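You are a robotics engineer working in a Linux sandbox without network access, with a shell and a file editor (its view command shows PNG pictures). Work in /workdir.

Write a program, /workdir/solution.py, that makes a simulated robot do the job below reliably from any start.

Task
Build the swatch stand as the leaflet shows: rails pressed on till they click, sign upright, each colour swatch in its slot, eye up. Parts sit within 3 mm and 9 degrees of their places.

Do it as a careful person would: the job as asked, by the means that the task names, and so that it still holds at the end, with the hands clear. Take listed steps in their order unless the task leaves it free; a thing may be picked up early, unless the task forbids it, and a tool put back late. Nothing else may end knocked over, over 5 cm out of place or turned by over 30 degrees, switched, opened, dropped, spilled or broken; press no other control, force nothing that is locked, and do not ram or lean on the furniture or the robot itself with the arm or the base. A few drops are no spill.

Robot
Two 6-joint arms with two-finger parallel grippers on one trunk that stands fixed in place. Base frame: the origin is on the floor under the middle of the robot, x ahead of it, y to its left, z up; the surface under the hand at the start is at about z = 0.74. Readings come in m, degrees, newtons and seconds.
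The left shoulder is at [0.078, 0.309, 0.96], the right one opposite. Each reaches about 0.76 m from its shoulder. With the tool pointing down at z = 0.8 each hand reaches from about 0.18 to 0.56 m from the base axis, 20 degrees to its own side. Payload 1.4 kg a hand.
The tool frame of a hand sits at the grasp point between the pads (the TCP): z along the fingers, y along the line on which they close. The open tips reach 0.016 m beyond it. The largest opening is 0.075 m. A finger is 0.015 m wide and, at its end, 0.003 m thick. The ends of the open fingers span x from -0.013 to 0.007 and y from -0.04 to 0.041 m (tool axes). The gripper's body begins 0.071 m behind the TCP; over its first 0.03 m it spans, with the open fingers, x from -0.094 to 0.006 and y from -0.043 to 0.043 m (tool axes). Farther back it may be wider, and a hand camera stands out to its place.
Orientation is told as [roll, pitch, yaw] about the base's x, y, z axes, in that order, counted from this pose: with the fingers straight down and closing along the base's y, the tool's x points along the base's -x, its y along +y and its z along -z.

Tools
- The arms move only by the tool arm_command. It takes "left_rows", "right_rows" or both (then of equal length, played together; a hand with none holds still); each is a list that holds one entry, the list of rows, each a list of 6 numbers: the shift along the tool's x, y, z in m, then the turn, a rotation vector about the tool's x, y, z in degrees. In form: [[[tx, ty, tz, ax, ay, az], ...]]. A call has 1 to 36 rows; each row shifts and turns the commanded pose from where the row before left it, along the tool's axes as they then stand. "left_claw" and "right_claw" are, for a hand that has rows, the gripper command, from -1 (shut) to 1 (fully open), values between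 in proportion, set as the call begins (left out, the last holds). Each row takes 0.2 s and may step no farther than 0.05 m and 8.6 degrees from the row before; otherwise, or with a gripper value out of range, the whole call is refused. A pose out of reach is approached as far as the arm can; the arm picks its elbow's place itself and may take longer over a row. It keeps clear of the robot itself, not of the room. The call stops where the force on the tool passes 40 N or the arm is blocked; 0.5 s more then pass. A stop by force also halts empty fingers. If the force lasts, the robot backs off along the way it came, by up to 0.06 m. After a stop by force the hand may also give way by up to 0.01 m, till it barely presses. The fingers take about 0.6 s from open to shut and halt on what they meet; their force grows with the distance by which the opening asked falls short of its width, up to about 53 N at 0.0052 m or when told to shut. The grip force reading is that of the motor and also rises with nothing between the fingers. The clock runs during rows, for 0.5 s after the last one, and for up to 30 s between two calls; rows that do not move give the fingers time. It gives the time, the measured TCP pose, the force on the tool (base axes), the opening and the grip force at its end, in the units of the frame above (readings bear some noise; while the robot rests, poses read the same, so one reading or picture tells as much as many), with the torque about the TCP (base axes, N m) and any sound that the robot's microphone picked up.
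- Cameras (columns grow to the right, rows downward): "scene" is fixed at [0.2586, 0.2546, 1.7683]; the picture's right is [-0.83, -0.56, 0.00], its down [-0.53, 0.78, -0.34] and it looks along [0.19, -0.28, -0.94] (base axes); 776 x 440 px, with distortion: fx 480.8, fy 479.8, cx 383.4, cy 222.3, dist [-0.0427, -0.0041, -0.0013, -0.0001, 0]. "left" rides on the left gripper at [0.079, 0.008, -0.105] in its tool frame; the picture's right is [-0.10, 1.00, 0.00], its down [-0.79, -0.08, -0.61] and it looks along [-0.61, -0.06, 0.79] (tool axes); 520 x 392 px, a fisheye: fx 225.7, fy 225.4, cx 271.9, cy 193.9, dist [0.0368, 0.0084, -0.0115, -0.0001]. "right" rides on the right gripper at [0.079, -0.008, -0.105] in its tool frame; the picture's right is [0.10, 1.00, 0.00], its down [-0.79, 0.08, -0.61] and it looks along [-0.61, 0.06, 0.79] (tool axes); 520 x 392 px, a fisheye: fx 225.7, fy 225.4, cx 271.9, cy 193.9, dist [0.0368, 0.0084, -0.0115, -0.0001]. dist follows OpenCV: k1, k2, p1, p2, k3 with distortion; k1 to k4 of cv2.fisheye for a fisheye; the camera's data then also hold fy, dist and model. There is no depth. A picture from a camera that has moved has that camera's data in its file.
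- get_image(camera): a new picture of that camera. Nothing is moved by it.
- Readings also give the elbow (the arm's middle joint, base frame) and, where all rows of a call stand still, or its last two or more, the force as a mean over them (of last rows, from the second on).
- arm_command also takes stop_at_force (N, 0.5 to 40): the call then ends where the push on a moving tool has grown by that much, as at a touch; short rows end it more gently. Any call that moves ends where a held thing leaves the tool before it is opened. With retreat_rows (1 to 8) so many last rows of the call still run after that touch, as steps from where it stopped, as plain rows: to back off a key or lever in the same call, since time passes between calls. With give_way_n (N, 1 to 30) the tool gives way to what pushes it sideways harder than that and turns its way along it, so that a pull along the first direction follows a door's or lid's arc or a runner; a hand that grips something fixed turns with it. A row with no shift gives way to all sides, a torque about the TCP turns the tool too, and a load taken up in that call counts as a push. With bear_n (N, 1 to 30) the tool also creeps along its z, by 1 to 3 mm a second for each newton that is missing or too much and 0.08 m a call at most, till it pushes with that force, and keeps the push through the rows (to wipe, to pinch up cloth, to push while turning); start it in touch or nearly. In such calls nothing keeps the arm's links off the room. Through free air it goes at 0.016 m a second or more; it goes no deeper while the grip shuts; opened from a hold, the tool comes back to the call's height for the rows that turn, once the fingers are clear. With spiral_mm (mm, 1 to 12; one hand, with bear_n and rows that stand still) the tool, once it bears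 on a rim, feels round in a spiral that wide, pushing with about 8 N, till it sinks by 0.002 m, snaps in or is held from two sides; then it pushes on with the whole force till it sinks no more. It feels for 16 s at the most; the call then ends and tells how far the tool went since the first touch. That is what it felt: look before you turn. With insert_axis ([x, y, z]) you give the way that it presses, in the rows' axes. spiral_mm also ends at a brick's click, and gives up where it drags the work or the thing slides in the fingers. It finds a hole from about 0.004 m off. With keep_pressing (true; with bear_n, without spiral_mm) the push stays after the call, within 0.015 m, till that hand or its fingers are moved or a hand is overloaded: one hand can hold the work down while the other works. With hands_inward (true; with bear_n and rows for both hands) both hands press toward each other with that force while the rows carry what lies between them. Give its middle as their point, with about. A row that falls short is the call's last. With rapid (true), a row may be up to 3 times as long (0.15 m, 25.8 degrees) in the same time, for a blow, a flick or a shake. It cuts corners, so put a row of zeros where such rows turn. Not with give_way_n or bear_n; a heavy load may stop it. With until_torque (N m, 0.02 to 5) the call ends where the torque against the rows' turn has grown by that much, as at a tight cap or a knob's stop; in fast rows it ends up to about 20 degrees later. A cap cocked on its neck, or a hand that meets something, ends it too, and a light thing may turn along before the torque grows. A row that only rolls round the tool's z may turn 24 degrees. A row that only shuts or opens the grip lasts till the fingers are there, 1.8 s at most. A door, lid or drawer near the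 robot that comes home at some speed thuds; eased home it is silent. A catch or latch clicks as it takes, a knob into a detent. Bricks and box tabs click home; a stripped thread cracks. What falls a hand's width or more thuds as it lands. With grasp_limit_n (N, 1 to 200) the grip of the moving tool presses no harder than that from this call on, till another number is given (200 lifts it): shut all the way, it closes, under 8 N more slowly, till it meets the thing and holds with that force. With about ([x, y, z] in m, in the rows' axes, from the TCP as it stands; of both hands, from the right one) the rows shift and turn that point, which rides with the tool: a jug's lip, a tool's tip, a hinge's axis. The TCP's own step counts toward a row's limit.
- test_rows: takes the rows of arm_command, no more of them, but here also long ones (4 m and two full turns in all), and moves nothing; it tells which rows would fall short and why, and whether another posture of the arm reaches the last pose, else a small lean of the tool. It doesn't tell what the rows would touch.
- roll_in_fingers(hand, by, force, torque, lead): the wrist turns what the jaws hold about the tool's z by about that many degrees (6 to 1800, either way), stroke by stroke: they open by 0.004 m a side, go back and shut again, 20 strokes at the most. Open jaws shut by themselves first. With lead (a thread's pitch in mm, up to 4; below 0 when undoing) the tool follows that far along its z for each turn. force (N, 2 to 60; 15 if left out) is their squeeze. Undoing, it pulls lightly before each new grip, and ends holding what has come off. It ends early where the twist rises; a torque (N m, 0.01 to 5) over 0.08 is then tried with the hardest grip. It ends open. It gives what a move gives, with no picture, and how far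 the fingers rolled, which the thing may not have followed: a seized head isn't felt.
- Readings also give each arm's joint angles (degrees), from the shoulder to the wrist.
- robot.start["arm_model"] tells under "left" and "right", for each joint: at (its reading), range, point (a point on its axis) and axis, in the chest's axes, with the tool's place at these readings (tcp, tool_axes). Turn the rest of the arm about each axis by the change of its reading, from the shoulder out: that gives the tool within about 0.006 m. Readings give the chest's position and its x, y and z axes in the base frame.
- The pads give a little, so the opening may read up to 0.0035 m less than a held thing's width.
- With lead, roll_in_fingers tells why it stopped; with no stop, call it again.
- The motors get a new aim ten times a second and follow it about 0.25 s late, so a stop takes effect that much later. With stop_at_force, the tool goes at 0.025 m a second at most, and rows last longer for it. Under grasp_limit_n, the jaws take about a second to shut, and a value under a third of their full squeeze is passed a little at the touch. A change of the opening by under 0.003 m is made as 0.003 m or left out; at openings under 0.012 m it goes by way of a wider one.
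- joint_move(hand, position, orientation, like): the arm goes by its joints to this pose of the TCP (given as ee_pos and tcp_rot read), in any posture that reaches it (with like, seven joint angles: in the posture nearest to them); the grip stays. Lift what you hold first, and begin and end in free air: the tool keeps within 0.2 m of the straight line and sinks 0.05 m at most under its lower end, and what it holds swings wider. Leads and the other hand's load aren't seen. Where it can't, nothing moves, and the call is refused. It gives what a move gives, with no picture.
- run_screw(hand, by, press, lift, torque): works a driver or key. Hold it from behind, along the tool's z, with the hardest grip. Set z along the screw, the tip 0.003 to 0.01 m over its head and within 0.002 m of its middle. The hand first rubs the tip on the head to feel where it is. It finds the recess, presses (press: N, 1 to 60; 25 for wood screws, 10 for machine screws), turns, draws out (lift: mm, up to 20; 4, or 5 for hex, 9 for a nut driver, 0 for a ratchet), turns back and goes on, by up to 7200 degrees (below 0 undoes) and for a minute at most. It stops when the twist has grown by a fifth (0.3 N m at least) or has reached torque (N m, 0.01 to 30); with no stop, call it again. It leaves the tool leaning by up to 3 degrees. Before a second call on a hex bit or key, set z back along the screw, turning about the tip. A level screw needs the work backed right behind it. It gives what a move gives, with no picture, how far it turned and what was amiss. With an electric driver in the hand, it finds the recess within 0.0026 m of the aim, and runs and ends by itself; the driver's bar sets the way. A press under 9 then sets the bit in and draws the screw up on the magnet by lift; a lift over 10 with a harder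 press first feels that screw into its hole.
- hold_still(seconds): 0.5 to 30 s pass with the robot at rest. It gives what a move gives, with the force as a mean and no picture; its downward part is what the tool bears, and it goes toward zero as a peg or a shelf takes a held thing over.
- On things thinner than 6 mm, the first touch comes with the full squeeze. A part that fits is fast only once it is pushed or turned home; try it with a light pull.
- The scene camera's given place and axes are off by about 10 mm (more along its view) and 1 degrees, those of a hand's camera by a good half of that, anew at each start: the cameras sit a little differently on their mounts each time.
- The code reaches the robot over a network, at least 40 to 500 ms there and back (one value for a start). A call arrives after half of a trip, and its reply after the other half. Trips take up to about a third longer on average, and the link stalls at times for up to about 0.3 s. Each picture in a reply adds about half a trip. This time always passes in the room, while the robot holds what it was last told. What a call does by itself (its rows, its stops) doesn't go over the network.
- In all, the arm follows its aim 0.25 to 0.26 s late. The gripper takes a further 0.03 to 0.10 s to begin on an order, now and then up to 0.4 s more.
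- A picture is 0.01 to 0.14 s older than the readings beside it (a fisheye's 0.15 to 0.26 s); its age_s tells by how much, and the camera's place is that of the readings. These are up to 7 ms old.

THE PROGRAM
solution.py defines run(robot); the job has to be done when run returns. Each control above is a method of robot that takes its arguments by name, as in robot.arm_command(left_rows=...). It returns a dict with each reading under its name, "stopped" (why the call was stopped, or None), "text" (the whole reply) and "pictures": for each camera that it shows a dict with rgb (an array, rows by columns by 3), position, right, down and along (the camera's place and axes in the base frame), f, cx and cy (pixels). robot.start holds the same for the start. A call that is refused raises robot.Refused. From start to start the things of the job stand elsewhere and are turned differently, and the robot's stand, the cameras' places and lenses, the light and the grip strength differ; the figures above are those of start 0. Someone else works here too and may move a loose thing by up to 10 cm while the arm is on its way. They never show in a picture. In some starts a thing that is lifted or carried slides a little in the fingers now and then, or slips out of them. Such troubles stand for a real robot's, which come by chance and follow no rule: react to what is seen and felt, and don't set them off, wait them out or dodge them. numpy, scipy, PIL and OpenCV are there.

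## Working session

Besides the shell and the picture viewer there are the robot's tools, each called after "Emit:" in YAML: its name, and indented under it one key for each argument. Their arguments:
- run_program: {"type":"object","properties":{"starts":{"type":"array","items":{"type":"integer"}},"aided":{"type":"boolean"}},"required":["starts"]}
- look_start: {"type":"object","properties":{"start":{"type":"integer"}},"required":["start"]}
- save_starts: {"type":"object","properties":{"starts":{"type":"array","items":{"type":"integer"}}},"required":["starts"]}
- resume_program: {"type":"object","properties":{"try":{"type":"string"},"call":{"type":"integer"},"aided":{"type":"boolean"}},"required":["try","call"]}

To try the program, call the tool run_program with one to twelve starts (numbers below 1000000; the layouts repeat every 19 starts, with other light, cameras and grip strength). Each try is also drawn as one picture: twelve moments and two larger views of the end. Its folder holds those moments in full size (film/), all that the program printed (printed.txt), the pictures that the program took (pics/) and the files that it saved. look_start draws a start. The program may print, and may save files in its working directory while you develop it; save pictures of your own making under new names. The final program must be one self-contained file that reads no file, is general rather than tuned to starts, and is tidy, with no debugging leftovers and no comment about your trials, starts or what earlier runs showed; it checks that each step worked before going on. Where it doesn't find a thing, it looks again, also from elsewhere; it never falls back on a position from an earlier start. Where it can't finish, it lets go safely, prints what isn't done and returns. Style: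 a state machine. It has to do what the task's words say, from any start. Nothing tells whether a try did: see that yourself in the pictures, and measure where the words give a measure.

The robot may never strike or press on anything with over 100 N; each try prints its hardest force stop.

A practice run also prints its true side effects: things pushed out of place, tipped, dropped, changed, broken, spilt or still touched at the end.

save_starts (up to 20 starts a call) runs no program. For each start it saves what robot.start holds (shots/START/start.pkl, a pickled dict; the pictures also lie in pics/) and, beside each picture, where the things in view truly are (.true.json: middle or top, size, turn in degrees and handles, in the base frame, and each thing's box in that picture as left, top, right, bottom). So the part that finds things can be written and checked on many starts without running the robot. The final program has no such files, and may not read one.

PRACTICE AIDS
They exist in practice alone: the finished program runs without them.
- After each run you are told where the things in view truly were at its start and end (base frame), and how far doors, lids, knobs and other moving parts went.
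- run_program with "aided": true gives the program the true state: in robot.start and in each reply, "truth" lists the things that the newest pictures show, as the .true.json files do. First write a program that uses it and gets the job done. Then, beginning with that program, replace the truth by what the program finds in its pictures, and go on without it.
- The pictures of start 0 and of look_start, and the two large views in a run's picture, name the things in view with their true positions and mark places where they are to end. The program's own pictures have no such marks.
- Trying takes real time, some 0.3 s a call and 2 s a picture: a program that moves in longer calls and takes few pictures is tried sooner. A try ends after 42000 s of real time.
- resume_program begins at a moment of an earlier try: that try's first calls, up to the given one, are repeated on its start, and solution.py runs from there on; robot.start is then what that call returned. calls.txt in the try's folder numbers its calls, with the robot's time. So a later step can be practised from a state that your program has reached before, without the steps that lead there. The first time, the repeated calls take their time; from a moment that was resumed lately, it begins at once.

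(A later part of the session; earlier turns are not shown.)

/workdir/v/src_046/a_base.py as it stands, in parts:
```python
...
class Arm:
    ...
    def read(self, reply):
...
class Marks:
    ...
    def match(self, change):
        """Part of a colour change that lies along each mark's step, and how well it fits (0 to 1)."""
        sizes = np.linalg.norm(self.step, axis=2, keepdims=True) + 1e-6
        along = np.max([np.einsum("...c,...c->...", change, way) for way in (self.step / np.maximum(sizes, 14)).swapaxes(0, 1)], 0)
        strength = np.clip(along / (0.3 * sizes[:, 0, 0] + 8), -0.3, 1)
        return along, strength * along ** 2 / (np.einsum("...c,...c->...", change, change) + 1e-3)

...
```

```bash
cd /workdir; sed -n 521,1011p src/a_base.py
```

```text
        deeper = body.holes[hole, 5] / np.abs(way[mouth, 2])
        reach[mouth] += deeper
        colour[mouth[(np.abs(off[ray, hole, :2] + way[mouth, :2] * deeper[:, None]) < body.holes[hole, 3:5]).all(1)]] *= 0.42
    return reach, colour, facing


def exposed(colour, limit):
    """A colour as the camera shows it: near its limit, colours wash out."""
    washed = np.clip(0.8 * ((colour / limit).max(-1, keepdims=True) - 0.8), 0, 0.6)
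    return np.minimum(colour, limit) * (1 - washed) + limit * washed


def colour_gap(seen, own, limit, light):
    """How unlike its own colour a surface looks, below 1 for what shade or this much light can do."""
    lit = exposed(np.outer(np.linspace(0.59, max(light, 0.59), 6), own * SIDE_LIGHT / SIDE_LIGHT[1]), limit)
    seen, lit, own = (np.log(np.add(rgb, 20)) @ OPPONENT.T for rgb in (seen, lit, own))
    return np.linalg.norm((seen - lit) / (0.75, 0.25, 0.3) / (1, *[1 + 1.5 * np.hypot(*own[1:])] * 2), axis=-1).min()


def octant(facing):
    return np.round(np.arctan2(facing[..., 1], facing[..., 0]) / (np.pi / 4)).astype(int) % 8


def shaded(colour, facing, side_light):
    return colour * (1 + (side_light - 1) * np.minimum(1 - facing[:, 2:], 1.2))


class View:
    """A picture from a hand's fisheye camera, in brightness and two colour differences."""

    def __init__(self, arm, picture, scene):
        self.arm, self.camera = arm, arm.camera
        self.rgb = picture["rgb"].astype(np.float32)
        self.focal = np.array([picture["f"], picture["fy"]])
        self.centre = np.array([picture["cx"], picture["cy"]])
        self.lens = np.r_[picture["dist"][3::-1], 1]
        self.clear = self.clear_of_gripper()
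        self.gain, self.sides = self.measure_light(scene)
        self.levels = {0: self.rgb * self.gain @ OPPONENT.T}
        self.tints = {}

    def measure_light(self, scene):
        """The gain for each colour channel that makes top faces as bright as the models,
        and how much light falls on the side faces of each octant."""
        arm, pixels = self.arm, np.mgrid[50:480:6, 20:240:6].reshape(2, -1).T
        reach, colour, facing = cast(scene, self.camera.T[:3, 3], self.rays(pixels))
        actual = sample(self.rgb, pixels) + 1
        usable = self.sees(pixels) & (reach < 450) & (colour.min(1) > 110)
        top = usable & (facing[:, 2] > 0.9) & (actual.min(1) > 60)
        if top.sum() > 60:
            arm.gain = np.median((colour / actual)[top], 0).astype(np.float32)
        light, arm.sides = actual * arm.gain / colour, arm.sides.copy()
        side = usable & (np.abs(facing[:, 2]) < 0.3) & (light.min(1) > 0.3) & (np.ptp(np.log(light / SIDE_LIGHT), axis=1) < 0.4)
        for k in range(8):
            some = light[side & (octant(facing) == k)]
            if len(some) > 15:
                arm.sides[k] = np.percentile(some, 60, 0)
        return arm.gain, arm.sides

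    def face_colour(self, swatch, scene):
        """The colour of a swatch's face, if enough of it shows."""
        eye, spots = self.camera.T[:3, 3], apply(swatch.T, FACE_SPOTS)
        ranges = np.linalg.norm(spots - eye, axis=1)
        rays, pixels = (spots - eye) / ranges[:, None], self.project(spots)
        slant = np.abs(rays @ swatch.T[:3, 1])
        shows = self.sees(pixels) & (slant > ranges / 600) & (cast(scene, eye, rays)[0] > ranges - 3 / (slant + 1e-6))
        return np.median(sample(self.rgb, pixels[shows]), 0) * self.gain if shows.sum() >= 8 else None

    def take_tints(self, swatches, scene):
        """Notes how the swatches look in this light, where that suits their own colours."""
        for swatch in swatches:
            colour = self.face_colour(swatch, scene)
            if colour is not None and colour_gap(colour, swatch.colour[0], 255 * self.gain, 1.3 * self.sides.max()) < 1:
                self.tints[swatch] = colour
            else:
                self.tints.pop(swatch, None)

    def blurred(self, sigma):
        if sigma not in self.levels:
            self.levels[sigma] = cv2.GaussianBlur(self.levels[0], (0, 0), sigma)
        return self.levels[sigma]

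    def project(self, points, T=None):
        T = self.camera.T if T is None else T
        local = (points - T[:3, 3]) @ T[:3, :3]
        radius = np.hypot(local[..., 0], local[..., 1]) + 1e-9
        angle = np.minimum(np.arctan2(radius, local[..., 2]), 1.5)
        return local[..., :2] * (angle * np.polyval(self.lens, angle ** 2) / radius)[..., None] * self.focal + self.centre

    def rays(self, pixels):
        plane = (pixels - self.centre) / self.focal
        angle = radius = np.linalg.norm(plane, axis=-1) + 1e-12
        for _ in range(4):
            angle = radius / np.polyval(self.lens, angle ** 2)
        return np.concatenate([plane * (np.sin(angle) / radius)[..., None], np.cos(angle)[..., None]], -1) @ self.camera.T[:3, :3].T

    def finger(self, points, side):
        """Points of a finger, in the tool's axes, at the present opening."""
        return (points + (0, self.arm.opening / 2, 0)) * (1, side, 1)

    def clear_of_gripper(self):
        height, width = self.rgb.shape[:2]
        clear = np.zeros((height, width), np.uint8)
        cv2.circle(clear, (width // 2, height // 2), 245, 1, -1)
        front = self.project(np.array([[8, y, -56] for y in np.linspace(-75, 75, 9)]), self.camera.mean)
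        cv2.fillPoly(clear, [np.vstack([front, (front[-1, 0], height), (front[0, 0], height)]).astype(np.int32)], 0)
        for side in (-1, 1):
            for outline in (np.vstack([FINGER_OUTER, FINGER_ROOT[:3]]), np.vstack([FINGER_ROOT[2:0:-1], FINGER_ROOT[3:], FINGER_INNER])):
                outline = np.linspace(outline, np.roll(outline, -1, 0), 5, axis=1).reshape(-1, 3)
                pixels = self.project(self.finger(outline, side), self.camera.mean)
                cv2.fillPoly(clear, [pixels.round().astype(np.int32)], 0)
        return cv2.erode(clear, np.ones((7, 7), np.uint8), borderValue=0).astype(bool)

    def hide(self, points):
        """Leaves out the part of the picture that something convex covers."""
        hull = cv2.convexHull(self.project(points).round().astype(np.int32))
        cover = cv2.fillConvexPoly(np.zeros(self.clear.shape, np.uint8), hull, 1)
        self.clear &= ~cv2.dilate(cover, np.ones((5, 5), np.uint8)).astype(bool)

    def sees(self, pixels):
        at = np.clip(pixels + 0.5, 0, np.array(self.clear.shape[::-1]) - 1).astype(int)
        return self.clear[at[..., 1], at[..., 0]]


class Marks:
    """Points on visible edges, each with the steps of colour that are expected across it in different light
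    and with the axes of its body along which a shift would show there."""

    def __init__(self, view, points, tangents, owners, axes):
        self.view, self.points, self.owners = view, points, owners
        self.pixels = view.project(points)
        run = view.project(points + tangents) - self.pixels
        self.length = np.linalg.norm(run, axis=1) + 1e-9
        self.along = run / self.length[:, None]
        self.across = self.along[:, ::-1] * (1, -1)
        self.crosses = np.abs(tangents @ axes) < 0.5 * np.linalg.norm(tangents, axis=1, keepdims=True)
        self.step = np.zeros((len(points), 1, 3), np.float32)

    def __len__(self):
        return len(self.points)

    def only(self, which):
        some = copy(self)
        vars(some).update({name: value[which] for name, value in vars(self).items() if name != "view"})
        return some

    @classmethod
    def on_bodies(cls, view, bodies, scene, gap=2.5, any_light=True):
        marks = cls(view, np.vstack([apply(b.T, b.points) for b in bodies]),
                    np.vstack([b.tangents @ b.T[:3, :3].T for b in bodies]),
                    np.concatenate([np.full(len(b.points), k) for k, b in enumerate(bodies)]), bodies[0].T[:3, :3])
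        spaced = np.diff(np.floor(np.cumsum(np.minimum(marks.length / gap, 1)) + 1e-6), prepend=-1) > 0
        marks = marks.only(spaced & view.sees(marks.pixels) & (marks.length > 0.25))
        eye = view.camera.T[:3, 3]
        ranges = np.linalg.norm(marks.points - eye, axis=1)
        marks = marks.only(cast(scene, eye, (marks.points - eye) / ranges[:, None])[0] > ranges - 1.2)
        beside = marks.pixels[:, None] + np.array([-1.6, -0.25, 0.25, 1.6])[:, None] * marks.across[:, None]
        reach, colour, facing = cast(scene, eye, view.rays(beside.reshape(-1, 2)), view.tints)
        looks = [shaded(colour, facing, view.sides[octant(facing)])]
        if any_light:
            in_front = reach < np.linalg.norm(marks.points - eye, axis=1).repeat(4) + 8
            looks += [looks[0] * SUNLIGHT ** in_front[:, None], *(shaded(colour, facing, light) for light in OTHER_LIGHTS)]
        colours = np.stack(looks, 1).reshape(-1, 4, len(looks), 3)
        steps = np.diff(np.minimum(colours, 255 * view.gain) @ OPPONENT.T, axis=1)
        sizes = np.linalg.norm(steps[:, :, 0], axis=2)
        marks.step = steps[:, 1].astype(np.float32)
        outward = np.sign(reach[2::4] - reach[1::4])[:, None]
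        for k, body in enumerate(bodies):
            own = marks.owners == k
            if body in view.tints and own.any():
                beyond = sample(view.blurred(1), marks.pixels[own] + 6 * outward[own] * marks.across[own])
                marks.step[own, 1:] = marks.step[own, :1]
                marks.step[own, 0] = outward[own] * (beyond - OPPONENT @ view.tints[body])
        return marks.only((sizes[:, 1] > 14) & (sizes[:, 0] + sizes[:, 2] < 0.45 * sizes[:, 1]))

    @classmethod
    def on_fingers(cls, view):
        points, tangents = [], []
        for side, line in product((-1, 1), (FINGER_OUTER, FINGER_TIP, FINGER_INNER)):
            line = apply(view.arm.T, view.finger(line, side))
            for a, b in zip(line, line[1:]):
                points += [a + (b - a) * t for t in np.linspace(0.1, 0.9, 8)]
                tangents += [(b - a) * side / 8] * 8
        marks = cls(view, np.array(points), np.array(tangents), np.zeros(len(points), int), np.zeros((3, 3)))
        marks.step[:] = OPPONENT @ np.subtract(COLOURS["table"], COLOURS["finger"])
        return marks

    def match(self, change):
        """Part of a colour change that lies along each mark's step, and how well it fits (0 to 1)."""
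        sizes = np.linalg.norm(self.step, axis=2, keepdims=True) + 1e-6
        along = np.max([np.einsum("...c,...c->...", change, way) for way in (self.step / np.maximum(sizes, 14)).swapaxes(0, 1)], 0)
        strength = np.clip(along / (0.3 * sizes[:, 0, 0] + 8), -0.3, 1)
        return along, strength * along ** 2 / (np.einsum("...c,...c->...", change, change) + 1e-3)

    def agreement(self, pixels, blur=0):
        image, reach = self.view.blurred(blur), self.across * (1 + 0.8 * blur)
        return self.match(sample(image, pixels + reach) - sample(image, pixels - reach))[1]

    def scores(self, pixels, blur=0):
        """The mean agreement of the marks that show a shift along x, y and z, and that of all."""
        agreement = self.agreement(pixels, blur)
        mean = agreement.sum(-1, keepdims=True) / (len(self) + 3)
        return np.concatenate([(agreement @ self.crosses + 4 * mean) / (self.crosses.sum(0) + 4) + 0.05, mean], -1)

    def score(self):
        return self.scores(self.pixels).min() if len(self) else 0.0

    def evidence(self):
        """How much more speaks for these edges than against them."""
        return np.sum(self.agreement(self.pixels) - 0.3) if len(self) else 0.0

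    def find(self, pixels, radius):
        """Offset across each mark to the best edge within the radius, and that edge's quality."""
        offsets = np.arange(-radius - 1.5, radius + 1.51, 0.5)
        line = pixels + offsets[:, None, None] * self.across
        profile = sum(sample(self.view.levels[0], line + t * self.along) for t in (-1, 0, 1)) / 3
        strength, quality = self.match(profile[4:] - profile[:-4])
        peak = (strength[1:-1] >= strength[:-2]) & (strength[1:-1] > strength[2:])
        rank = np.maximum(quality[1:-1], 0) * peak * np.exp(-0.5 * (offsets[3:-3, None] / radius) ** 2)
        best, each = rank.argmax(0) + 1, np.arange(len(self))
        before, at, after = (strength[best + k, each] for k in (-1, 0, 1))
        fine = np.clip(0.25 * (before - after) / np.minimum(before - 2 * at + after, -1e-6), -0.5, 0.5)
        return offsets[2:-2][best] + fine, quality[best, each] * (rank.max(0) > 0)

    def link(self, twists):
        """Notes how each mark moves, in space and in the picture, with m twists of its owner relative to the camera."""
        rate = np.stack([self.view.project(self.points + 0.01 * e) - self.pixels for e in np.eye(3)], -1) / 0.01
        twists = twists[self.owners]
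        self.motion = twists[:, :3] + np.cross(twists[:, 3:], self.points[:, :, None], axis=1)
        self.slope = np.einsum("nc,ncd,ndm->nm", self.across, rate, self.motion)

    def moved(self, steps):
        return self.view.project(self.points + np.tensordot(steps, self.motion, (-1, -1)))

    def information(self, weight):
        """What the marks tell, in units of the prior; their errors are taken to average out only in part."""
        weight = weight * min(1, 25 / (weight.sum() + 1e-9)) / EDGE_NOISE ** 2
        return self.slope.T @ (self.slope * weight[:, None]) + np.eye(self.slope.shape[1]), weight

    def solve(self, step, spent, radii):
        """Robust least squares for a step in units of the prior, of which some is spent already."""
        for radius in radii:
            offset, quality = self.find(self.moved(step), radius)
            wanted, noise = self.slope @ step + offset, max(radius / 4, EDGE_NOISE)
            for scale in (2 * noise, noise, noise):
                information, weight = self.information(quality / (1 + ((wanted - self.slope @ step) / scale) ** 2))
                step = np.linalg.solve(information, self.slope.T @ (weight * wanted) - spent)
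        return step, information


def fit(view, frames, make_marks, need, close=False):
    """Updates the belief from the edges of some frames in a view, without a search if they are known
    to be close. Returns the agreement (0 to 1); below the needed one nothing is changed."""
    belief = view.camera.belief
    saved = belief.save()
    G = np.vstack([frame.twists() - view.camera.twists() for frame in frames])
    variance, axes = np.linalg.eigh(G @ belief.cov @ G.T)
    used = variance > 1e-10
    basis = belief.cov @ G.T @ axes[:, used] / np.sqrt(variance[used])
    twists = (G @ basis).reshape(len(frames), 6, -1)
    spent = np.zeros(used.sum())
    for radii in ((6, 4, 3, 2), (3, 2, 1.5), (1.5, 1.5))[2 * close:]:
        marks = make_marks()
        if len(marks) < 8:
            belief.restore(saved)
            return 0.0
        marks.link(twists)
        step = np.zeros(len(spent)) if close or spent.any() else search(marks, radii)
        step, information = marks.solve(step, spent, radii[-3:])
        belief.shift(basis @ step)
        spent = spent + step
    score = make_marks().score()
    if score < need:
        belief.restore(saved)
    else:
        belief.cov -= basis @ (np.eye(len(spent)) - np.linalg.inv(information)) @ basis.T
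    return score


def search(marks, radii):
    """The best starting step among random draws: first from the prior, then along the edges that fit."""
    random = np.random.default_rng(0)
    some = marks.only(np.argsort(random.random(len(marks)) * (marks.crosses @ marks.crosses.sum(0).clip(1) ** -1.0 + 1e-9) ** -0.7)[:200])
    best = none = np.zeros(marks.slope.shape[1])
    weight = np.zeros(len(marks))
    for tries in (8, 4):
        root = np.linalg.cholesky(np.linalg.inv(marks.information(weight)[0]))
        blur = np.sqrt(2 * np.mean(np.sum((some.slope @ root) ** 2, 1)))
        if blur < 1.2:
            break
        draws = best + np.vstack([none, 1.3 * random.normal(size=(int(min(300 * tries, 60 * blur ** 2)), len(none))) @ root.T])
        scores = some.agreement(some.moved(draws), 2).mean(1)
        steps = [best] + [some.solve(draws[k], none, radii)[0] for k in np.argsort(-scores)[:tries]]
        best = max(steps, key=lambda step: marks.scores(marks.moved(step)).mean() - 0.002 * step @ step)
        scores = marks.scores(marks.moved(best))[:3]
        if scores.min() > 0.55:
            break
        weight = 1.0 * ~marks.crosses[:, scores.argmin()]
    return best


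def family(holder, scene):
    """A body and everything that sits in it."""
    return [holder] + [part for body in scene if body.parent is holder for part in family(body, scene)]


def no_bonus(view, T, shifts):
    return 0.0


def scan(view, bodies, poses, shifts, blur, bonus=no_bonus):
    """Tries the first body, with what sits in it, at each pose with each shift. Returns placings, best first."""
    tried, body = [], bodies[0]
    before, body.parent = (body.parent, body.mean), None
    for body.mean in poses:
        marks = Marks.on_bodies(view, bodies, bodies, gap=5, any_light=False)
        if len(marks) < 8:
            continue
        marks = marks.only(np.unique(np.linspace(0, len(marks) - 1, 70).astype(int)))
        pixels = view.project(marks.points + shifts[:, None])
        seen = view.sees(pixels)
        scores = 2 * (marks.agreement(pixels, blur) * seen).sum(1) / (seen.sum(1) + len(marks)) + bonus(view, body.T, shifts)
        tried += [(scores[k], shifted(body.T, shifts[k])) for k in np.argsort(-scores)[:12]]
    body.parent, body.mean = before
    return [T for _, T in sorted(tried, key=lambda item: -item[0])[:150]]


def distinct(poses, count):
    kept = []
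    for T in poses:
        if len(kept) < count and not any(np.all(np.less(distance(T, other), (8, 6))) for other in kept):
            kept.append(T)
    return kept


def choose(views, body, scene, guesses, sigma, need, bonus=no_bonus):
    """Fits a body to the views from each guess and leaves it at the best result. Returns its score, or 0."""
    belief, bodies, scene = body.belief, family(body, scene), list(dict.fromkeys(scene + [body]))
    camera, start, best, result = views[0].camera, belief.save(), 0, None
    for T in distinct(guesses, len(guesses)):
        body.put(None, T, sigma)
        for view in views:
            fit(view, bodies, lambda: Marks.on_bodies(view, bodies, scene), 0.1)
        marks = [Marks.on_bodies(view, bodies, scene) for view in views]
        count = sum(map(len, marks))
        score = sum(each.score() * len(each) for each in marks) / (count + 10) + np.sum(bonus(views[0], body.T, np.zeros((1, 3))))
        if score > need and (score - 0.2) * np.sqrt(count) > best:
            best, result = (score - 0.2) * np.sqrt(count), (body.T, inv(camera.T) @ body.T, score)
        belief.restore(start)
    if not result:
        return 0.0
    body.put(None, result[0], sigma * (6, 6, 1, 1, 1, 3))
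    for _ in range(2):
        G = body.twists() - camera.twists()
        twist = frame_twists(body.T[:3, 3], np.eye(3)) @ difference(body.T, camera.T @ result[1])
        belief.shift(belief.cov @ G.T @ np.linalg.solve(G @ belief.cov @ G.T, twist))
    for view in views:
        fit(view, bodies, lambda: Marks.on_bodies(view, bodies, scene), 0.1, close=view is views[0])
    return result[2]


def hunt(views, body, scene, poses, shifts, need, blur=2, tries=8, bonus=no_bonus):
    """Searches views for a body that rests on something level."""
    guesses = [T for view in views for T in distinct(scan(view, family(body, scene), poses, shifts, blur, bonus), tries)]
    return choose(views, body, scene, guesses, ON_LEVEL, need, bonus)


def apart_from(bodies, part):
    """A bonus that rules out placings at which a part would lie inside other bodies."""
    def bonus(view, T, shifts):
        core = apply(T, np.linspace(-0.8, 0.8, 5)[:, None] * (part.high[0, 0], 0, 0) + (0, 0, part.height / 2))
        inside = [(body.outside((core + shifts[:, None]).reshape(-1, 3)) < part.width / 4).all(2) for body in bodies if body is not part]
        return -1.0 * np.any([each.reshape(len(shifts), -1).any(1) for each in inside], 0)
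    return bonus


def novelty(view, part, scene):
    """A picture in three layers: how much better a part's colour suits each pixel than that of what is known
    to be there (-1 to 1), blurred and set off against its surroundings; the same sharp; the range of what is known."""
    pixels = np.stack(np.mgrid[:view.clear.shape[0]:2, :view.clear.shape[1]:2][::-1], -1)
    flat = pixels.reshape(-1, 2)
    reach, known, _ = cast(scene, view.camera.T[:3, 3], view.rays(flat))
    seen, shows = sample(cv2.GaussianBlur(view.rgb, (0, 0), 1), flat) * view.gain, view.sees(flat)
    table = shows & (known == COLOURS["table"]).all(1)
    known[table] = np.median(seen[table], 0)

    def gap(colour, lights):
        looks = (np.minimum(colour * light, 255 * view.gain) for light in lights)
        return np.min([np.linalg.norm(np.log((seen + 20) / (look + 20)) @ OPPONENT.T / (3, 1, 1), axis=1) for look in looks], 0)

    shades = SIDE_LIGHT ** np.c_[0:2:0.5]
    own = gap(part.colour[0], [SUNLIGHT, *shades])
    other = np.where((known == part.colour[0]).all(1), own - 0.1, gap(known, shades))
    suits = (shows * np.minimum((other - own) / 0.15, 1.5 - own / 0.2).clip(-1, 1)).reshape(pixels.shape[:2])
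    around = cv2.GaussianBlur(suits, (0, 0), 0.4 * part.height + 6)
    layers = np.dstack([cv2.GaussianBlur(suits, (0, 0), 1.5) - np.maximum(around, around / 3), suits, reach.reshape(suits.shape)])
    return cv2.resize(layers.astype(np.float32), view.clear.shape[::-1])


class Silhouette:
    """Judges poses of a part by how well it covers, in some views, what is new and of its colour."""

    def __init__(self, views, part, scene):
        self.layers = {view: novelty(view, part, scene) for view in views}
        self.apart = apart_from([body for body in scene if body.kind == part.kind], part)
        low, high = part.low[0, :3] + 1.5, part.high[0, :3] - 1.5
        self.points = np.array(list(product(*map(np.linspace, low, high, np.clip((high - low) // 12, 2, 8).astype(int)))))

    def cover(self, points, sharp):
        total = -np.maximum(TABLE_Z - points[..., 2], 0) / 5
        for view, layers in self.layers.items():
            values = sample(layers, view.project(points))
            shows = np.linalg.norm(points - view.camera.T[:3, 3], axis=-1) < values[..., 2] + 4
            total += values[..., int(sharp)] * shows / len(self.layers)
        return total.mean(-1)

    def refined(self, T):
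        """The pose after a random search in ever smaller steps."""
        random = np.random.default_rng(0)
        for size in np.geomspace(5, 0.5, 24):
            steps = random.normal(size=(100, 6)) * spread(size, size) * (random.random((100, 6)) < 0.5)
            turns = Rotation.from_rotvec(steps[:, 3:]).as_matrix() @ T[:3, :3]
            best = self.cover(self.points @ turns.swapaxes(1, 2) + (T[:3, 3] + steps[:, :3])[:, None], size < 2).argmax()
            T = nudged(T, steps[best])
        return T

    def guesses(self, poses, shifts):
        """The best poses at the most promising place, and one at each of three others."""
        covers, found = np.array([self.cover(apply(T, self.points) + shifts[:, None], False) for T in poses]), []
        for count in (3, 1, 1, 1):
            near = np.linalg.norm(shifts - shifts[covers.max(0).argmax()], axis=1) < 50
            ranking = np.argsort(-covers[:, near].max(1))
            found += distinct([shifted(poses[k], shifts[near][covers[k, near].argmax()]) for k in ranking], count)
            covers[:, near] = -np.inf
        return [self.refined(T) for T in found]

    def bonus(self, view, T, shifts):
        return 3 * np.minimum(self.cover(apply(T, self.points) + shifts[:, None], True) - 0.03, 0) + self.apart(view, T, shifts)


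def slots_agree(view, rail, scene):
    """Whether the face that a rail turns to the camera, its top or its underside, shows slots or none as it should.
    None if that cannot be told."""
    eye = view.camera.T[:3, 3]
    top = bool(apply(inv(rail.T), eye)[2] > rail.height / 2)
    spots = apply(rail.T, list(product(range(-74, 75, 3), range(-9, 10), (rail.height * top,))))
    pixels, ranges = view.project(spots), np.linalg.norm(spots - eye, axis=1)
    rays = (spots - eye) / ranges[:, None]
    shows = view.sees(pixels) & (np.abs(rays @ rail.T[:3, 2]) > ranges / 600) & (cast(scene, eye, rays)[0] > ranges - 3)
    bright = sample(view.rgb, pixels).mean(1).reshape(-1, 19)[shows.reshape(-1, 19).all(1), 2:-2] + 10
    if len(bright) < 12:
        return None
    flanks = np.minimum(np.maximum.accumulate(bright, 1), np.maximum.accumulate(bright[:, ::-1], 1)[:, ::-1])
    dips = (bright / flanks).min(1)
    return top if np.median(dips) < 0.75 else not top if np.percentile(dips, 25) > 0.9 else None


def swatch_contrast(view, T, shifts):
    """How far the places for swatches in a tray stand out from the gaps beside them (0 to 0.5)."""
    spots = apply(T, [[(x, y + side, 36) for side in (0, -33, 33)] for x, y in TRAY_PLACES])
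    colours = sample(view.blurred(2), view.project(spots + shifts[:, None, None]))
    contrast = np.linalg.norm(colours[:, :, 1:] - colours[:, :, :1], axis=3).min(2)
    return 0.5 * np.minimum(contrast / 70, 1).mean(1)


def swatch_colour(views, swatch):
    """The colour of a swatch in a tray: the hue of its face, as bright as its top edge is beside the strip's top."""
    def colour(view, spots):
        pixels = view.project(apply(swatch.T, list(spots)))
        return np.median(sample(view.rgb, pixels), 0) * view.gain + 1, view.sees(pixels).mean()

    face, ratios = colour(views[0], product(range(-9, 10, 3), (0,), range(26, 45, 3)))[0], []
    for view in views:
        top, shows = colour(view, product(range(-6, 7, 2), (0,), (swatch.height,)))
        strip = colour(view, product((-31, -26, -21, 21, 26, 31), (-3, 0, 3), (STRIP_TOP - TRAY_FLOOR,)))[0]
        ratios += [top.mean() / strip.mean()] * (1 + 4 * int(shows > 0.5))
    return face / face.mean() * np.median(ratios) * np.mean(COLOURS["tray"] * SIDE_LIGHT)


def name_colours(colours, names):
    """Gives each measured colour a different one of the names."""
    def features(rgb):
        return np.log(np.asarray(rgb, float) + 15) @ OPPONENT.T
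    lit = [COLOURS[name] * SIDE_LIGHT for name in names]
    cost = np.linalg.norm(features(colours)[:, None] - features(lit), axis=2)
    return [names[k] for k in linear_sum_assignment(cost ** 2)[1]]


def grid(half_x, half_y, step_x, step_y, rotation=np.eye(3)):
    xs, ys = (step * np.arange(-(half // step), half // step + 1) for half, step in ((half_x, step_x), (half_y, step_y)))
    return np.array([(x, y, 0) for x in xs for y in ys]) @ rotation.T
```

View /workdir/v/a.png

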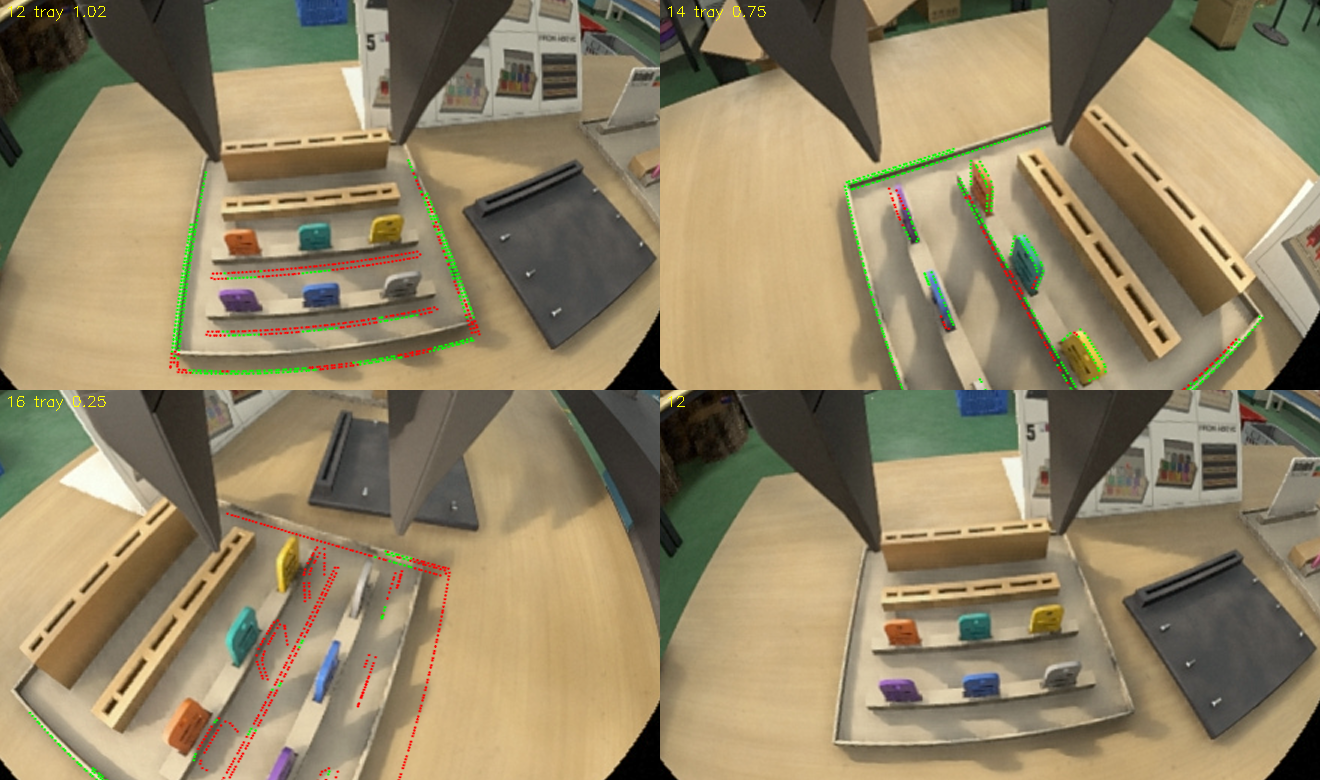

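```bash
cd /workdir/dev; cat > tf0.py <<'E'
import glob,re,os
rows=[]
for f in sorted(glob.glob('/workdir/runs/0[2-4]*_start*/say.txt')):
    L=open(f).read().split('\n')
    if not L[0].startswith('== 0 calibrate'): continue
    end=next((i for i,l in enumerate(L) if 'find_parts' in l),None)
    if end is None: continue
    fin=[l.split()[3] for l in L[:end] if re.match(r'\s+see \d+ (left|right)',l)]
    t=[l.split()[3] for l in L[:end] if re.match(r'\s+(hunt|see) \d+ tray',l)]
    rows.append((os.path.basename(os.path.dirname(f)),fin,t))
print(len(rows))
import numpy as np
ok=[r for r in rows if len(r[2])==8]
A=np.array([[float(x) for x in r[2]] for r in ok]).reshape(-1,4)
print(np.percentile(A,[0,2,5,10,25,50,90],axis=0).round(2))
for r in rows:
    a=np.array([float(x) for x in r[2]])
    if len(a)!=8 or (a.reshape(-1,4)<(1.15,.68,.6,.6)).any(): print(r)
E
python3 tf0.py
```

```text
132
[[0.94 0.46 0.61 0.25]
 [1.05 0.66 0.67 0.53]
 [1.11 0.74 0.69 0.6 ]
 [1.16 0.76 0.72 0.66]
 [1.22 0.82 0.75 0.72]
 [1.31 0.88 0.79 0.79]
 [1.4  0.94 0.9  0.88]]
('023_start201', ['0.61', '0.59', '0.64', '0.59'], ['1.11', '0.62', '0.63', '0.5', '1.06', '0.73', '0.74', '0.53'])
('023_start203', ['0.63', '0.61', '0.77', '0.67'], ['1.2', '0.81', '0.74', '0.8', '1.09', '0.75', '0.74', '0.76'])
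('027_start206', ['0.7', '0.63', '0.74', '0.68'], ['1.26', '0.89', '0.78', '0.75', '1.08', '0.88', '0.73', '0.66'])
('029_start226', ['0.57', '0.56', '0.47', '0.47'], ['1.14', '0.7', '0.65', '0.6', '1.14', '0.71', '0.75', '0.54'])
('029_start230', ['0.63', '0.53', '0.55', '0.53'], ['1.21', '0.8', '0.71', '0.55', '1.14', '0.77', '0.68', '0.58'])
('031_start234', ['0.51', '0.47', '0.72', '0.6'], ['0.96', '0.77', '0.76', '0.52', '1.31', '0.9', '0.79', '0.8'])
('031_start240', ['0.74', '0.68', '0.73', '0.67'], ['1.31', '0.89', '0.77', '0.8', '1.07', '0.73', '0.79', '0.63'])
('031_start242', ['0.72', '0.64', '0.63', '0.53'], ['1.17', '0.76', '0.77', '0.78', '1.11', '0.76', '0.81', '0.74'])
('031_start243', ['0.59', '0.66', '0.45', '0.47'], ['1.04', '0.65', '0.7', '0.62', '1.09', '0.7', '0.7', '0.58'])
('031_start244', ['0.67', '0.57', '0.72', '0.69'], ['1.21', '0.87', '0.74', '0.73', '1.04', '0.92', '0.81', '0.75'])
('031_start245', ['0.62', '0.6', '0.67', '0.64'], ['1.1', '0.65', '0.63', '0.65', '1.15', '0.72', '0.73', '0.66'])
('036_start303', ['0.68', '0.51', '0.63', '0.66'], ['1.15', '0.86', '0.75', '0.59', '1.19', '0.79', '0.8', '0.74'])
('036_start308', ['0.76', '0.71', '0.78', '0.73'], ['1.25', '0.86', '0.68', '0.72', '1.13', '0.77', '0.82', '0.75'])
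('036_start309', ['0.72', '0.65', '0.76', '0.7'], ['1.14', '0.75', '0.71', '0.62', '1.18', '0.85', '0.79', '0.68'])
('036_start310', ['0.5', '0.51', '0.68', '0.65'], ['0.94', '0.57', '0.74', '0.52', '0.98', '0.63', '0.74', '0.51'])
('036_start314', ['0.55', '0.42', '0.67', '0.55'], ['1.25', '0.8', '0.68', '0.61', '1.24', '0.83', '0.61', '0.59'])
('038_start258', ['0.5', '0.45', '0.73', '0.61'], ['1.39', '0.9', '0.82', '0.53', '1.39', '0.95', '0.77', '0.77'])
('047_start283', ['0.45', '0.37', '0.64', '0.62'], ['1.02', '0.46', '0.75', '0.25', '1.32', '0.85', '0.83', '0.85'])
('047_start285', ['0.69', '0.63', '0.6', '0.56'], ['1.14', '0.71', '0.73', '0.7', '1.39', '0.95', '0.88', '0.89'])
```

View /workdir/v/a.png

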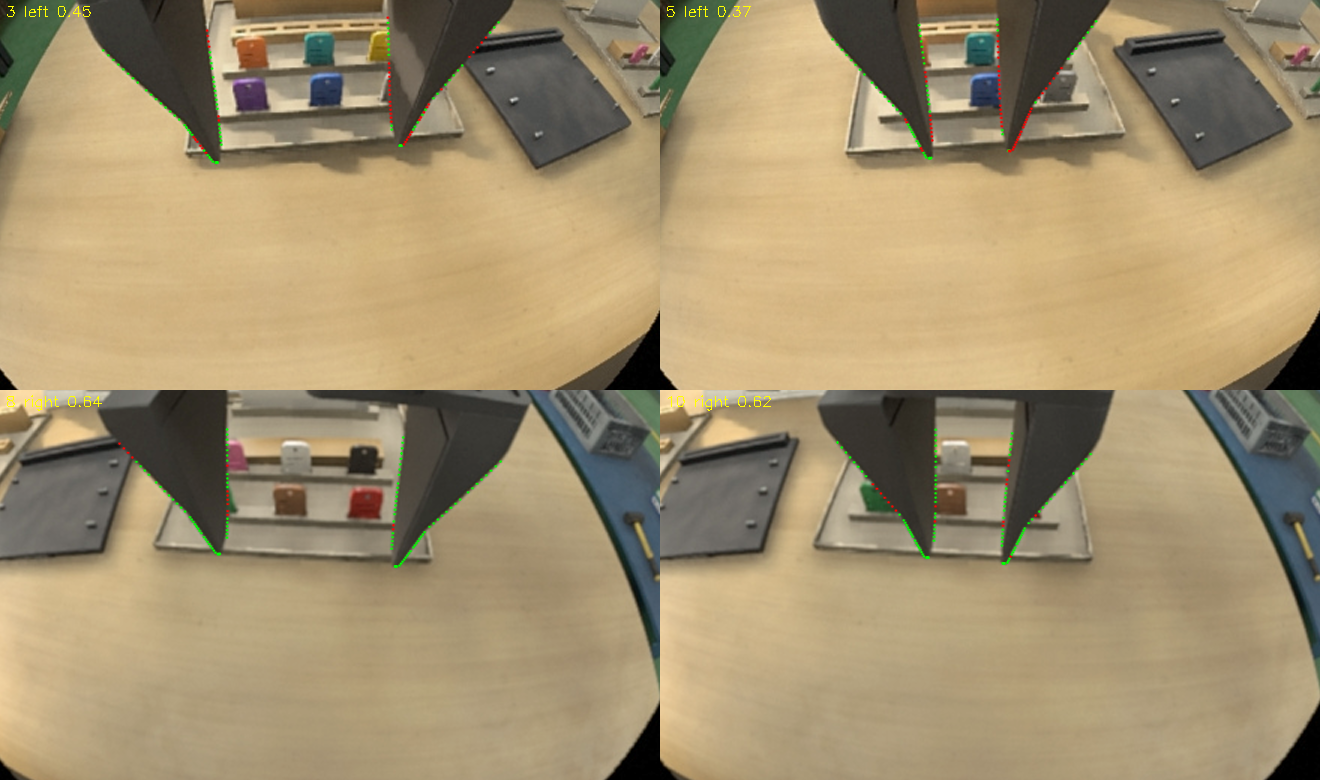

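```bash
cd /workdir/dev; awk '/straighten/{f=1} f' ../runs/047_start290/say.txt | grep -v "tray+" | head -90 | cut -c1-150
```

```text
== 502 straighten t 1194.3 cpu 106.53
   503 l to [330. 340. 930.] err [ 0.7 -1.8  1. ] [ 0.  -0.5 -0.2] F [1. 0. 0.] op 0.0
   504 r to [337.5 -64.2 944.4] err [-0.7  0.  -0.9] [-0.3  0.1  0.1] F [ 1. -0. -1.] op 31.8
   see 505 plinth+ 0.71 OK 1066 d [0.1 0.6 0. ] [ 0.  -0.  -0.1]
   see 505 plinth+ 0.71 OK 1058 d [ 0.2  0.6 -0. ] [-0.1 -0.  -0.2]
   506 r to [337.2 -64.  909.4] err [3.6 4.1 1.4] [ 0.9 -0.9 -0.1] F [-1. -0.  1.] op 31.8
   see 507 plinth+ 0.68 OK 1041 d [-0.1  0.2 -0.3] [ 0.   0.  -0.1]
   see 507 plinth+ 0.68 OK 1048 d [-0.1  0.1 -0.2] [-0.   0.1 -0.1]
   508 r to [337.2 -63.9 909.4] err [-2.9 -2.2 -2.5] [-0.5  0.6 -0.1] F [0. 0. 1.] op 31.8
   509 r to [337.1 -63.9 884.4] err [2.9 1.6 1.9] [ 0.4 -0.6 -0.1] F [-1.  1.  0.] op 31.8
   see 510 plinth+ 0.69 OK 1050 d [-0.1 -0.1  0.1] [ 0.   0.  -0.1]
   see 510 plinth+ 0.69 OK 1050 d [-0.1 -0.1  0.1] [ 0.   0.  -0.1]
   511 r to [337.  -64.  884.4] err [-3.1 -2.6 -2.8] [-0.6  0.6  0.1] F [ 1.  2. -1.] op 31.8
   512 r to [337.  -64.  884.4] err [1.5 1.7 1.2] [ 0.4 -0.5  0.1] F [ 1.  0. -1.] op 31.8
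   513 r play  [338.8 -61.5 886.1] F [1.1, 0.5, -0.8] op 5.9  
   514 r play  [339.  -61.3 886.2] F [0.0, -0.8, -1.3] op 31.8  
   515 r to [339.  -61.3 931.2] err [-2.8 -2.7 -0.9] [-0.4  0.4 -0.1] F [-0. -1. -2.] op 31.8
== 515 check t 1223.7 cpu 108.52
   516 l to [364.1 139.8 900.4] err [-0.   1.3 -0.9] [0.2 0.3 0.3] F [-1.  1.  0.] op 0.0
   see 517 plinth+ 0.72 OK 1155 d [ 0.1 -0.5 -0.2] [-0.   0.   0.1]
   see 517 plinth+ 0.72 OK 1149 d [ 0.2 -0.5 -0.3] [0.  0.  0.1]
   see 517 sign 0.92 OK 125 d [ 0.6 -0.1 -1.4] [-2.4 -0.1  0.6]
  # left 0.92 [-0.5  0.  -1.3  2.4  0.1  0.5]
== 517 straighten t 1227.6 cpu 109.28
   518 l to [330. 340. 930.] err [-0.3 -0.9  0.7] [ 0.  -0.3 -0.1] F [ 1. -1. -1.] op 0.0
   519 r to [337.4 -64.1 944.4] err [-0.1 -0.7  0.1] [ 0.   0.3 -0. ] F [-1. -1. -0.] op 31.8
   see 520 plinth+ 0.72 OK 1126 d [ 0.3 -0.2 -0.2] [-0.   0.  -0.1]
   see 520 plinth+ 0.72 OK 1131 d [ 0.3 -0.2 -0.3] [-0.1  0.1 -0.1]
   521 r to [337.3 -64.2 909.4] err [1.8 1.3 1.5] [ 0.4 -0.3 -0.1] F [0. 0. 2.] op 31.8
   see 522 plinth+ 0.69 OK 1167 d [ 0.2 -0.  -0. ] [ 0.   0.  -0.1]
   see 522 plinth+ 0.69 OK 1165 d [ 0.1 -0.  -0.1] [-0.   0.1 -0.1]
   523 r to [337.3 -64.2 909.4] err [-3.1 -2.8 -3. ] [-0.7  0.7 -0. ] F [-1. -1.  0.] op 31.8
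   524 r to [337.2 -64.2 884.4] err [2.  1.8 1.1] [ 0.2 -0.4 -0.1] F [-0. -1.  0.] op 31.8
   see 525 plinth+ 0.68 OK 1112 d [-0.4  0.2  0. ] [0.  0.1 0.1]
   see 525 plinth+ 0.67 OK 1110 d [-0.4  0.2  0. ] [-0.   0.1  0.1]
   526 r to [337.2 -64.2 884.4] err [-1.  -0.3 -1.2] [-0.2  0.1  0.1] F [ 1.  1. -0.] op 31.8
   527 r to [337.2 -64.2 884.4] err [-0.5 -0.4  0.4] [-0.   0.2  0.3] F [-1.  0. -1.] op 31.8
   528 r play  [336.7 -64.6 884.9] F [0.0, 0.9, -0.3] op 5.9  
   529 r play  [337.  -64.8 885. ] F [0.6, 0.7, -0.6] op 31.8  
   530 r to [337.  -64.8 930. ] err [-0.2 -0.8 -1.5] [ 0.   0.2 -0.1] F [-0.  0. -2.] op 31.8
== 530 check t 1257.3 cpu 111.38
   531 l to [364.2 137.2 900.4] err [-1.   0.7 -2.1] [0.2 0.4 0. ] F [ 0.  1. -1.] op 0.0
   see 532 plinth+ 0.72 OK 1155 d [-0.2 -0.3 -0.3] [-0.  0.  0.]
   see 532 sign 0.93 OK 130 d [ 0.6 -0.1 -0.8] [ 4.2 -0.2  0.5]
  # left 0.93 [-0.5  0.1 -0.7 -4.2  0.1  0.5]
== 532 straighten t 1261.4 cpu 111.81
   533 l to [330. 340. 930.] err [ 0.7 -0.2  0.3] [-0.2 -0.3  0.1] F [ 1. -0. -1.] op 0.0
   534 r to [337.5 -64.3 944.4] err [ 0. -0.  0.] [ 0.1  0.2 -0. ] F [ 0. -0. -1.] op 31.8
   see 535 plinth+ 0.7 OK 1015 d [ 0.   0.5 -0. ] [ 0.  0. -0.]
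   see 535 plinth+ 0.7 OK 1010 d [ 0.   0.5 -0.1] [-0.  0. -0.]
   536 r to [337.4 -64.3 909.4] err [0.6 1.4 1.8] [ 0.5 -0.4 -0.1] F [-0. -1.  1.] op 31.8
   see 537 plinth+ 0.68 OK 1091 d [-0.4  0.6 -0.2] [ 0.1  0.  -0.1]
   see 537 plinth+ 0.68 OK 1051 d [-0.4  0.5 -0.1] [-0.   0.  -0.1]
   538 r to [337.2 -64.3 884.4] err [-0.2 -0.2 -1.3] [-0.2 -0.  -0.1] F [-0.  0.  1.] op 31.8
   see 539 plinth+ 0.68 OK 1058 d [0.3 0.2 0.2] [ 0.1 -0.  -0.1]
   see 539 plinth+ 0.68 OK 1051 d [0.3 0.2 0.2] [ 0.1 -0.  -0.1]
   540 r play  [336.8 -64.6 882.7] F [1.3, 0.6, 0.8] op 5.9  
   541 r play  [336.8 -64.3 882.5] F [0.6, 0.5, 0.3] op 32.2  
   542 r to [336.8 -64.3 927.5] err [-0.9 -0.4 -1. ] [-0.3  0.5  0. ] F [ 0.  0. -1.] op 32.2
== 542 check t 1284.7 cpu 114.0
   543 l to [364.2 139.6 900.4] err [ 0.   0.6 -0.8] [0.1 0.  0.2] F [-0.  1.  0.] op 0.0
   see 544 plinth+ 0.74 OK 1152 d [-0.2  0.3 -0.4] [0.  0.1 0.1]
   see 544 sign 0.92 OK 129 d [ 0.5 -0.1 -0.7] [ 4.2 -0.2  0.5]
  # left 0.92 [-0.5  0.1 -0.7 -4.2  0.1  0.5]
== 544 straighten t 1288.7 cpu 114.5
   545 l to [330. 340. 930.] err [-1.1 -0.2  1.1] [0.1 0.  0. ] F [ 0. -1. -1.] op 0.0
   546 r to [337.6 -64.3 944.4] err [-0.6 -0.7  0.6] [-0.  -0.1  0. ] F [-1.  1. -1.] op 32.2
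   see 547 plinth+ 0.71 OK 1050 d [ 0.5  0.  -0. ] [ 0.  -0.  -0.1]
   see 547 plinth+ 0.71 OK 1033 d [ 0.5  0.  -0.1] [-0.  -0.  -0.1]
   548 r to [337.4 -64.3 909.4] err [0.3 0.7 0.3] [ 0.2  0.1 -0.3] F [ 0. -0.  1.] op 32.2
   see 549 plinth+ 0.7 OK 1094 d [-0.9  0.7 -0.2] [0.1 0.1 0.1]
   see 549 plinth+ 0.71 OK 1084 d [-0.9  0.6 -0.2] [0.  0.1 0. ]
   550 r to [337.2 -64.3 884.4] err [-0.9 -0.2  0. ] [ 0.2  0.1 -0.2] F [ 0. -0.  1.] op 32.2
   see 551 plinth+ 0.67 OK 1027 d [-0.3  0.7  0.2] [ 0.1  0.1 -0.1]
   see 551 plinth+ 0.67 OK 1033 d [-0.3  0.6  0.3] [ 0.1  0.  -0.1]
   552 r play  [336.6 -65.  881.8] F [-0.9, -1.0, -0.5] op 5.9  
   553 r play  [336.4 -64.7 882. ] F [-0.1, -0.3, -1.1] op 32.2  
   554 r to [336.4 -64.7 927. ] err [-1.1 -0.1 -1.6] [-0.2  0.3  0.3] F [ 1.  0. -1.] op 32.2
== 554 check t 1311.9 cpu 116.86
   555 l to [364.2 139.2 900.4] err [ 0.8 -0.6  0.4] [ 0.1 -0.1  0.2] F [1. 0. 1.] op 0.0
   see 556 plinth+ 0.72 OK 1119 d [-0.2 -0.2 -0.3] [-0.  0.  0.]
   see 556 sign 0.93 OK 129 d [ 0.6 -0.1 -0.8] [ 4.1 -0.2  0.5]
  # left 0.93 [-0.5  0.1 -0.7 -4.1  0.1  0.5]
== 556 next_part t 1316.0 cpu 117.31
== 556 return_trays t 1316.0 cpu 117.31
  # plan tray right 5 5 [-85.   -2.   21.7] [ 0.   0.3 -0.9] [ 500.9 -265.8]
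   557 l to [330. 340. 930.] err [ 0.1 -0.3 -0.1] [-0.1  0.  -0.2] F [ 2.  0. -1.] op 0.0
   559 r to [ 370.4 -267.9  847.5] err [-0.  -0.9 -0.7] [-0.5  0.2 -0.3] F [-0.  1.  1.] op 36.3
   see 560 tray 0.34 OK 435 d [ 8.9 -2.6  2.8] [-0.1 -1.2 -0.9]
   see 560 tray 0.91 OK 382 d [18.8  0.5  1. ] [-0.2 -1.  -0.9]
```

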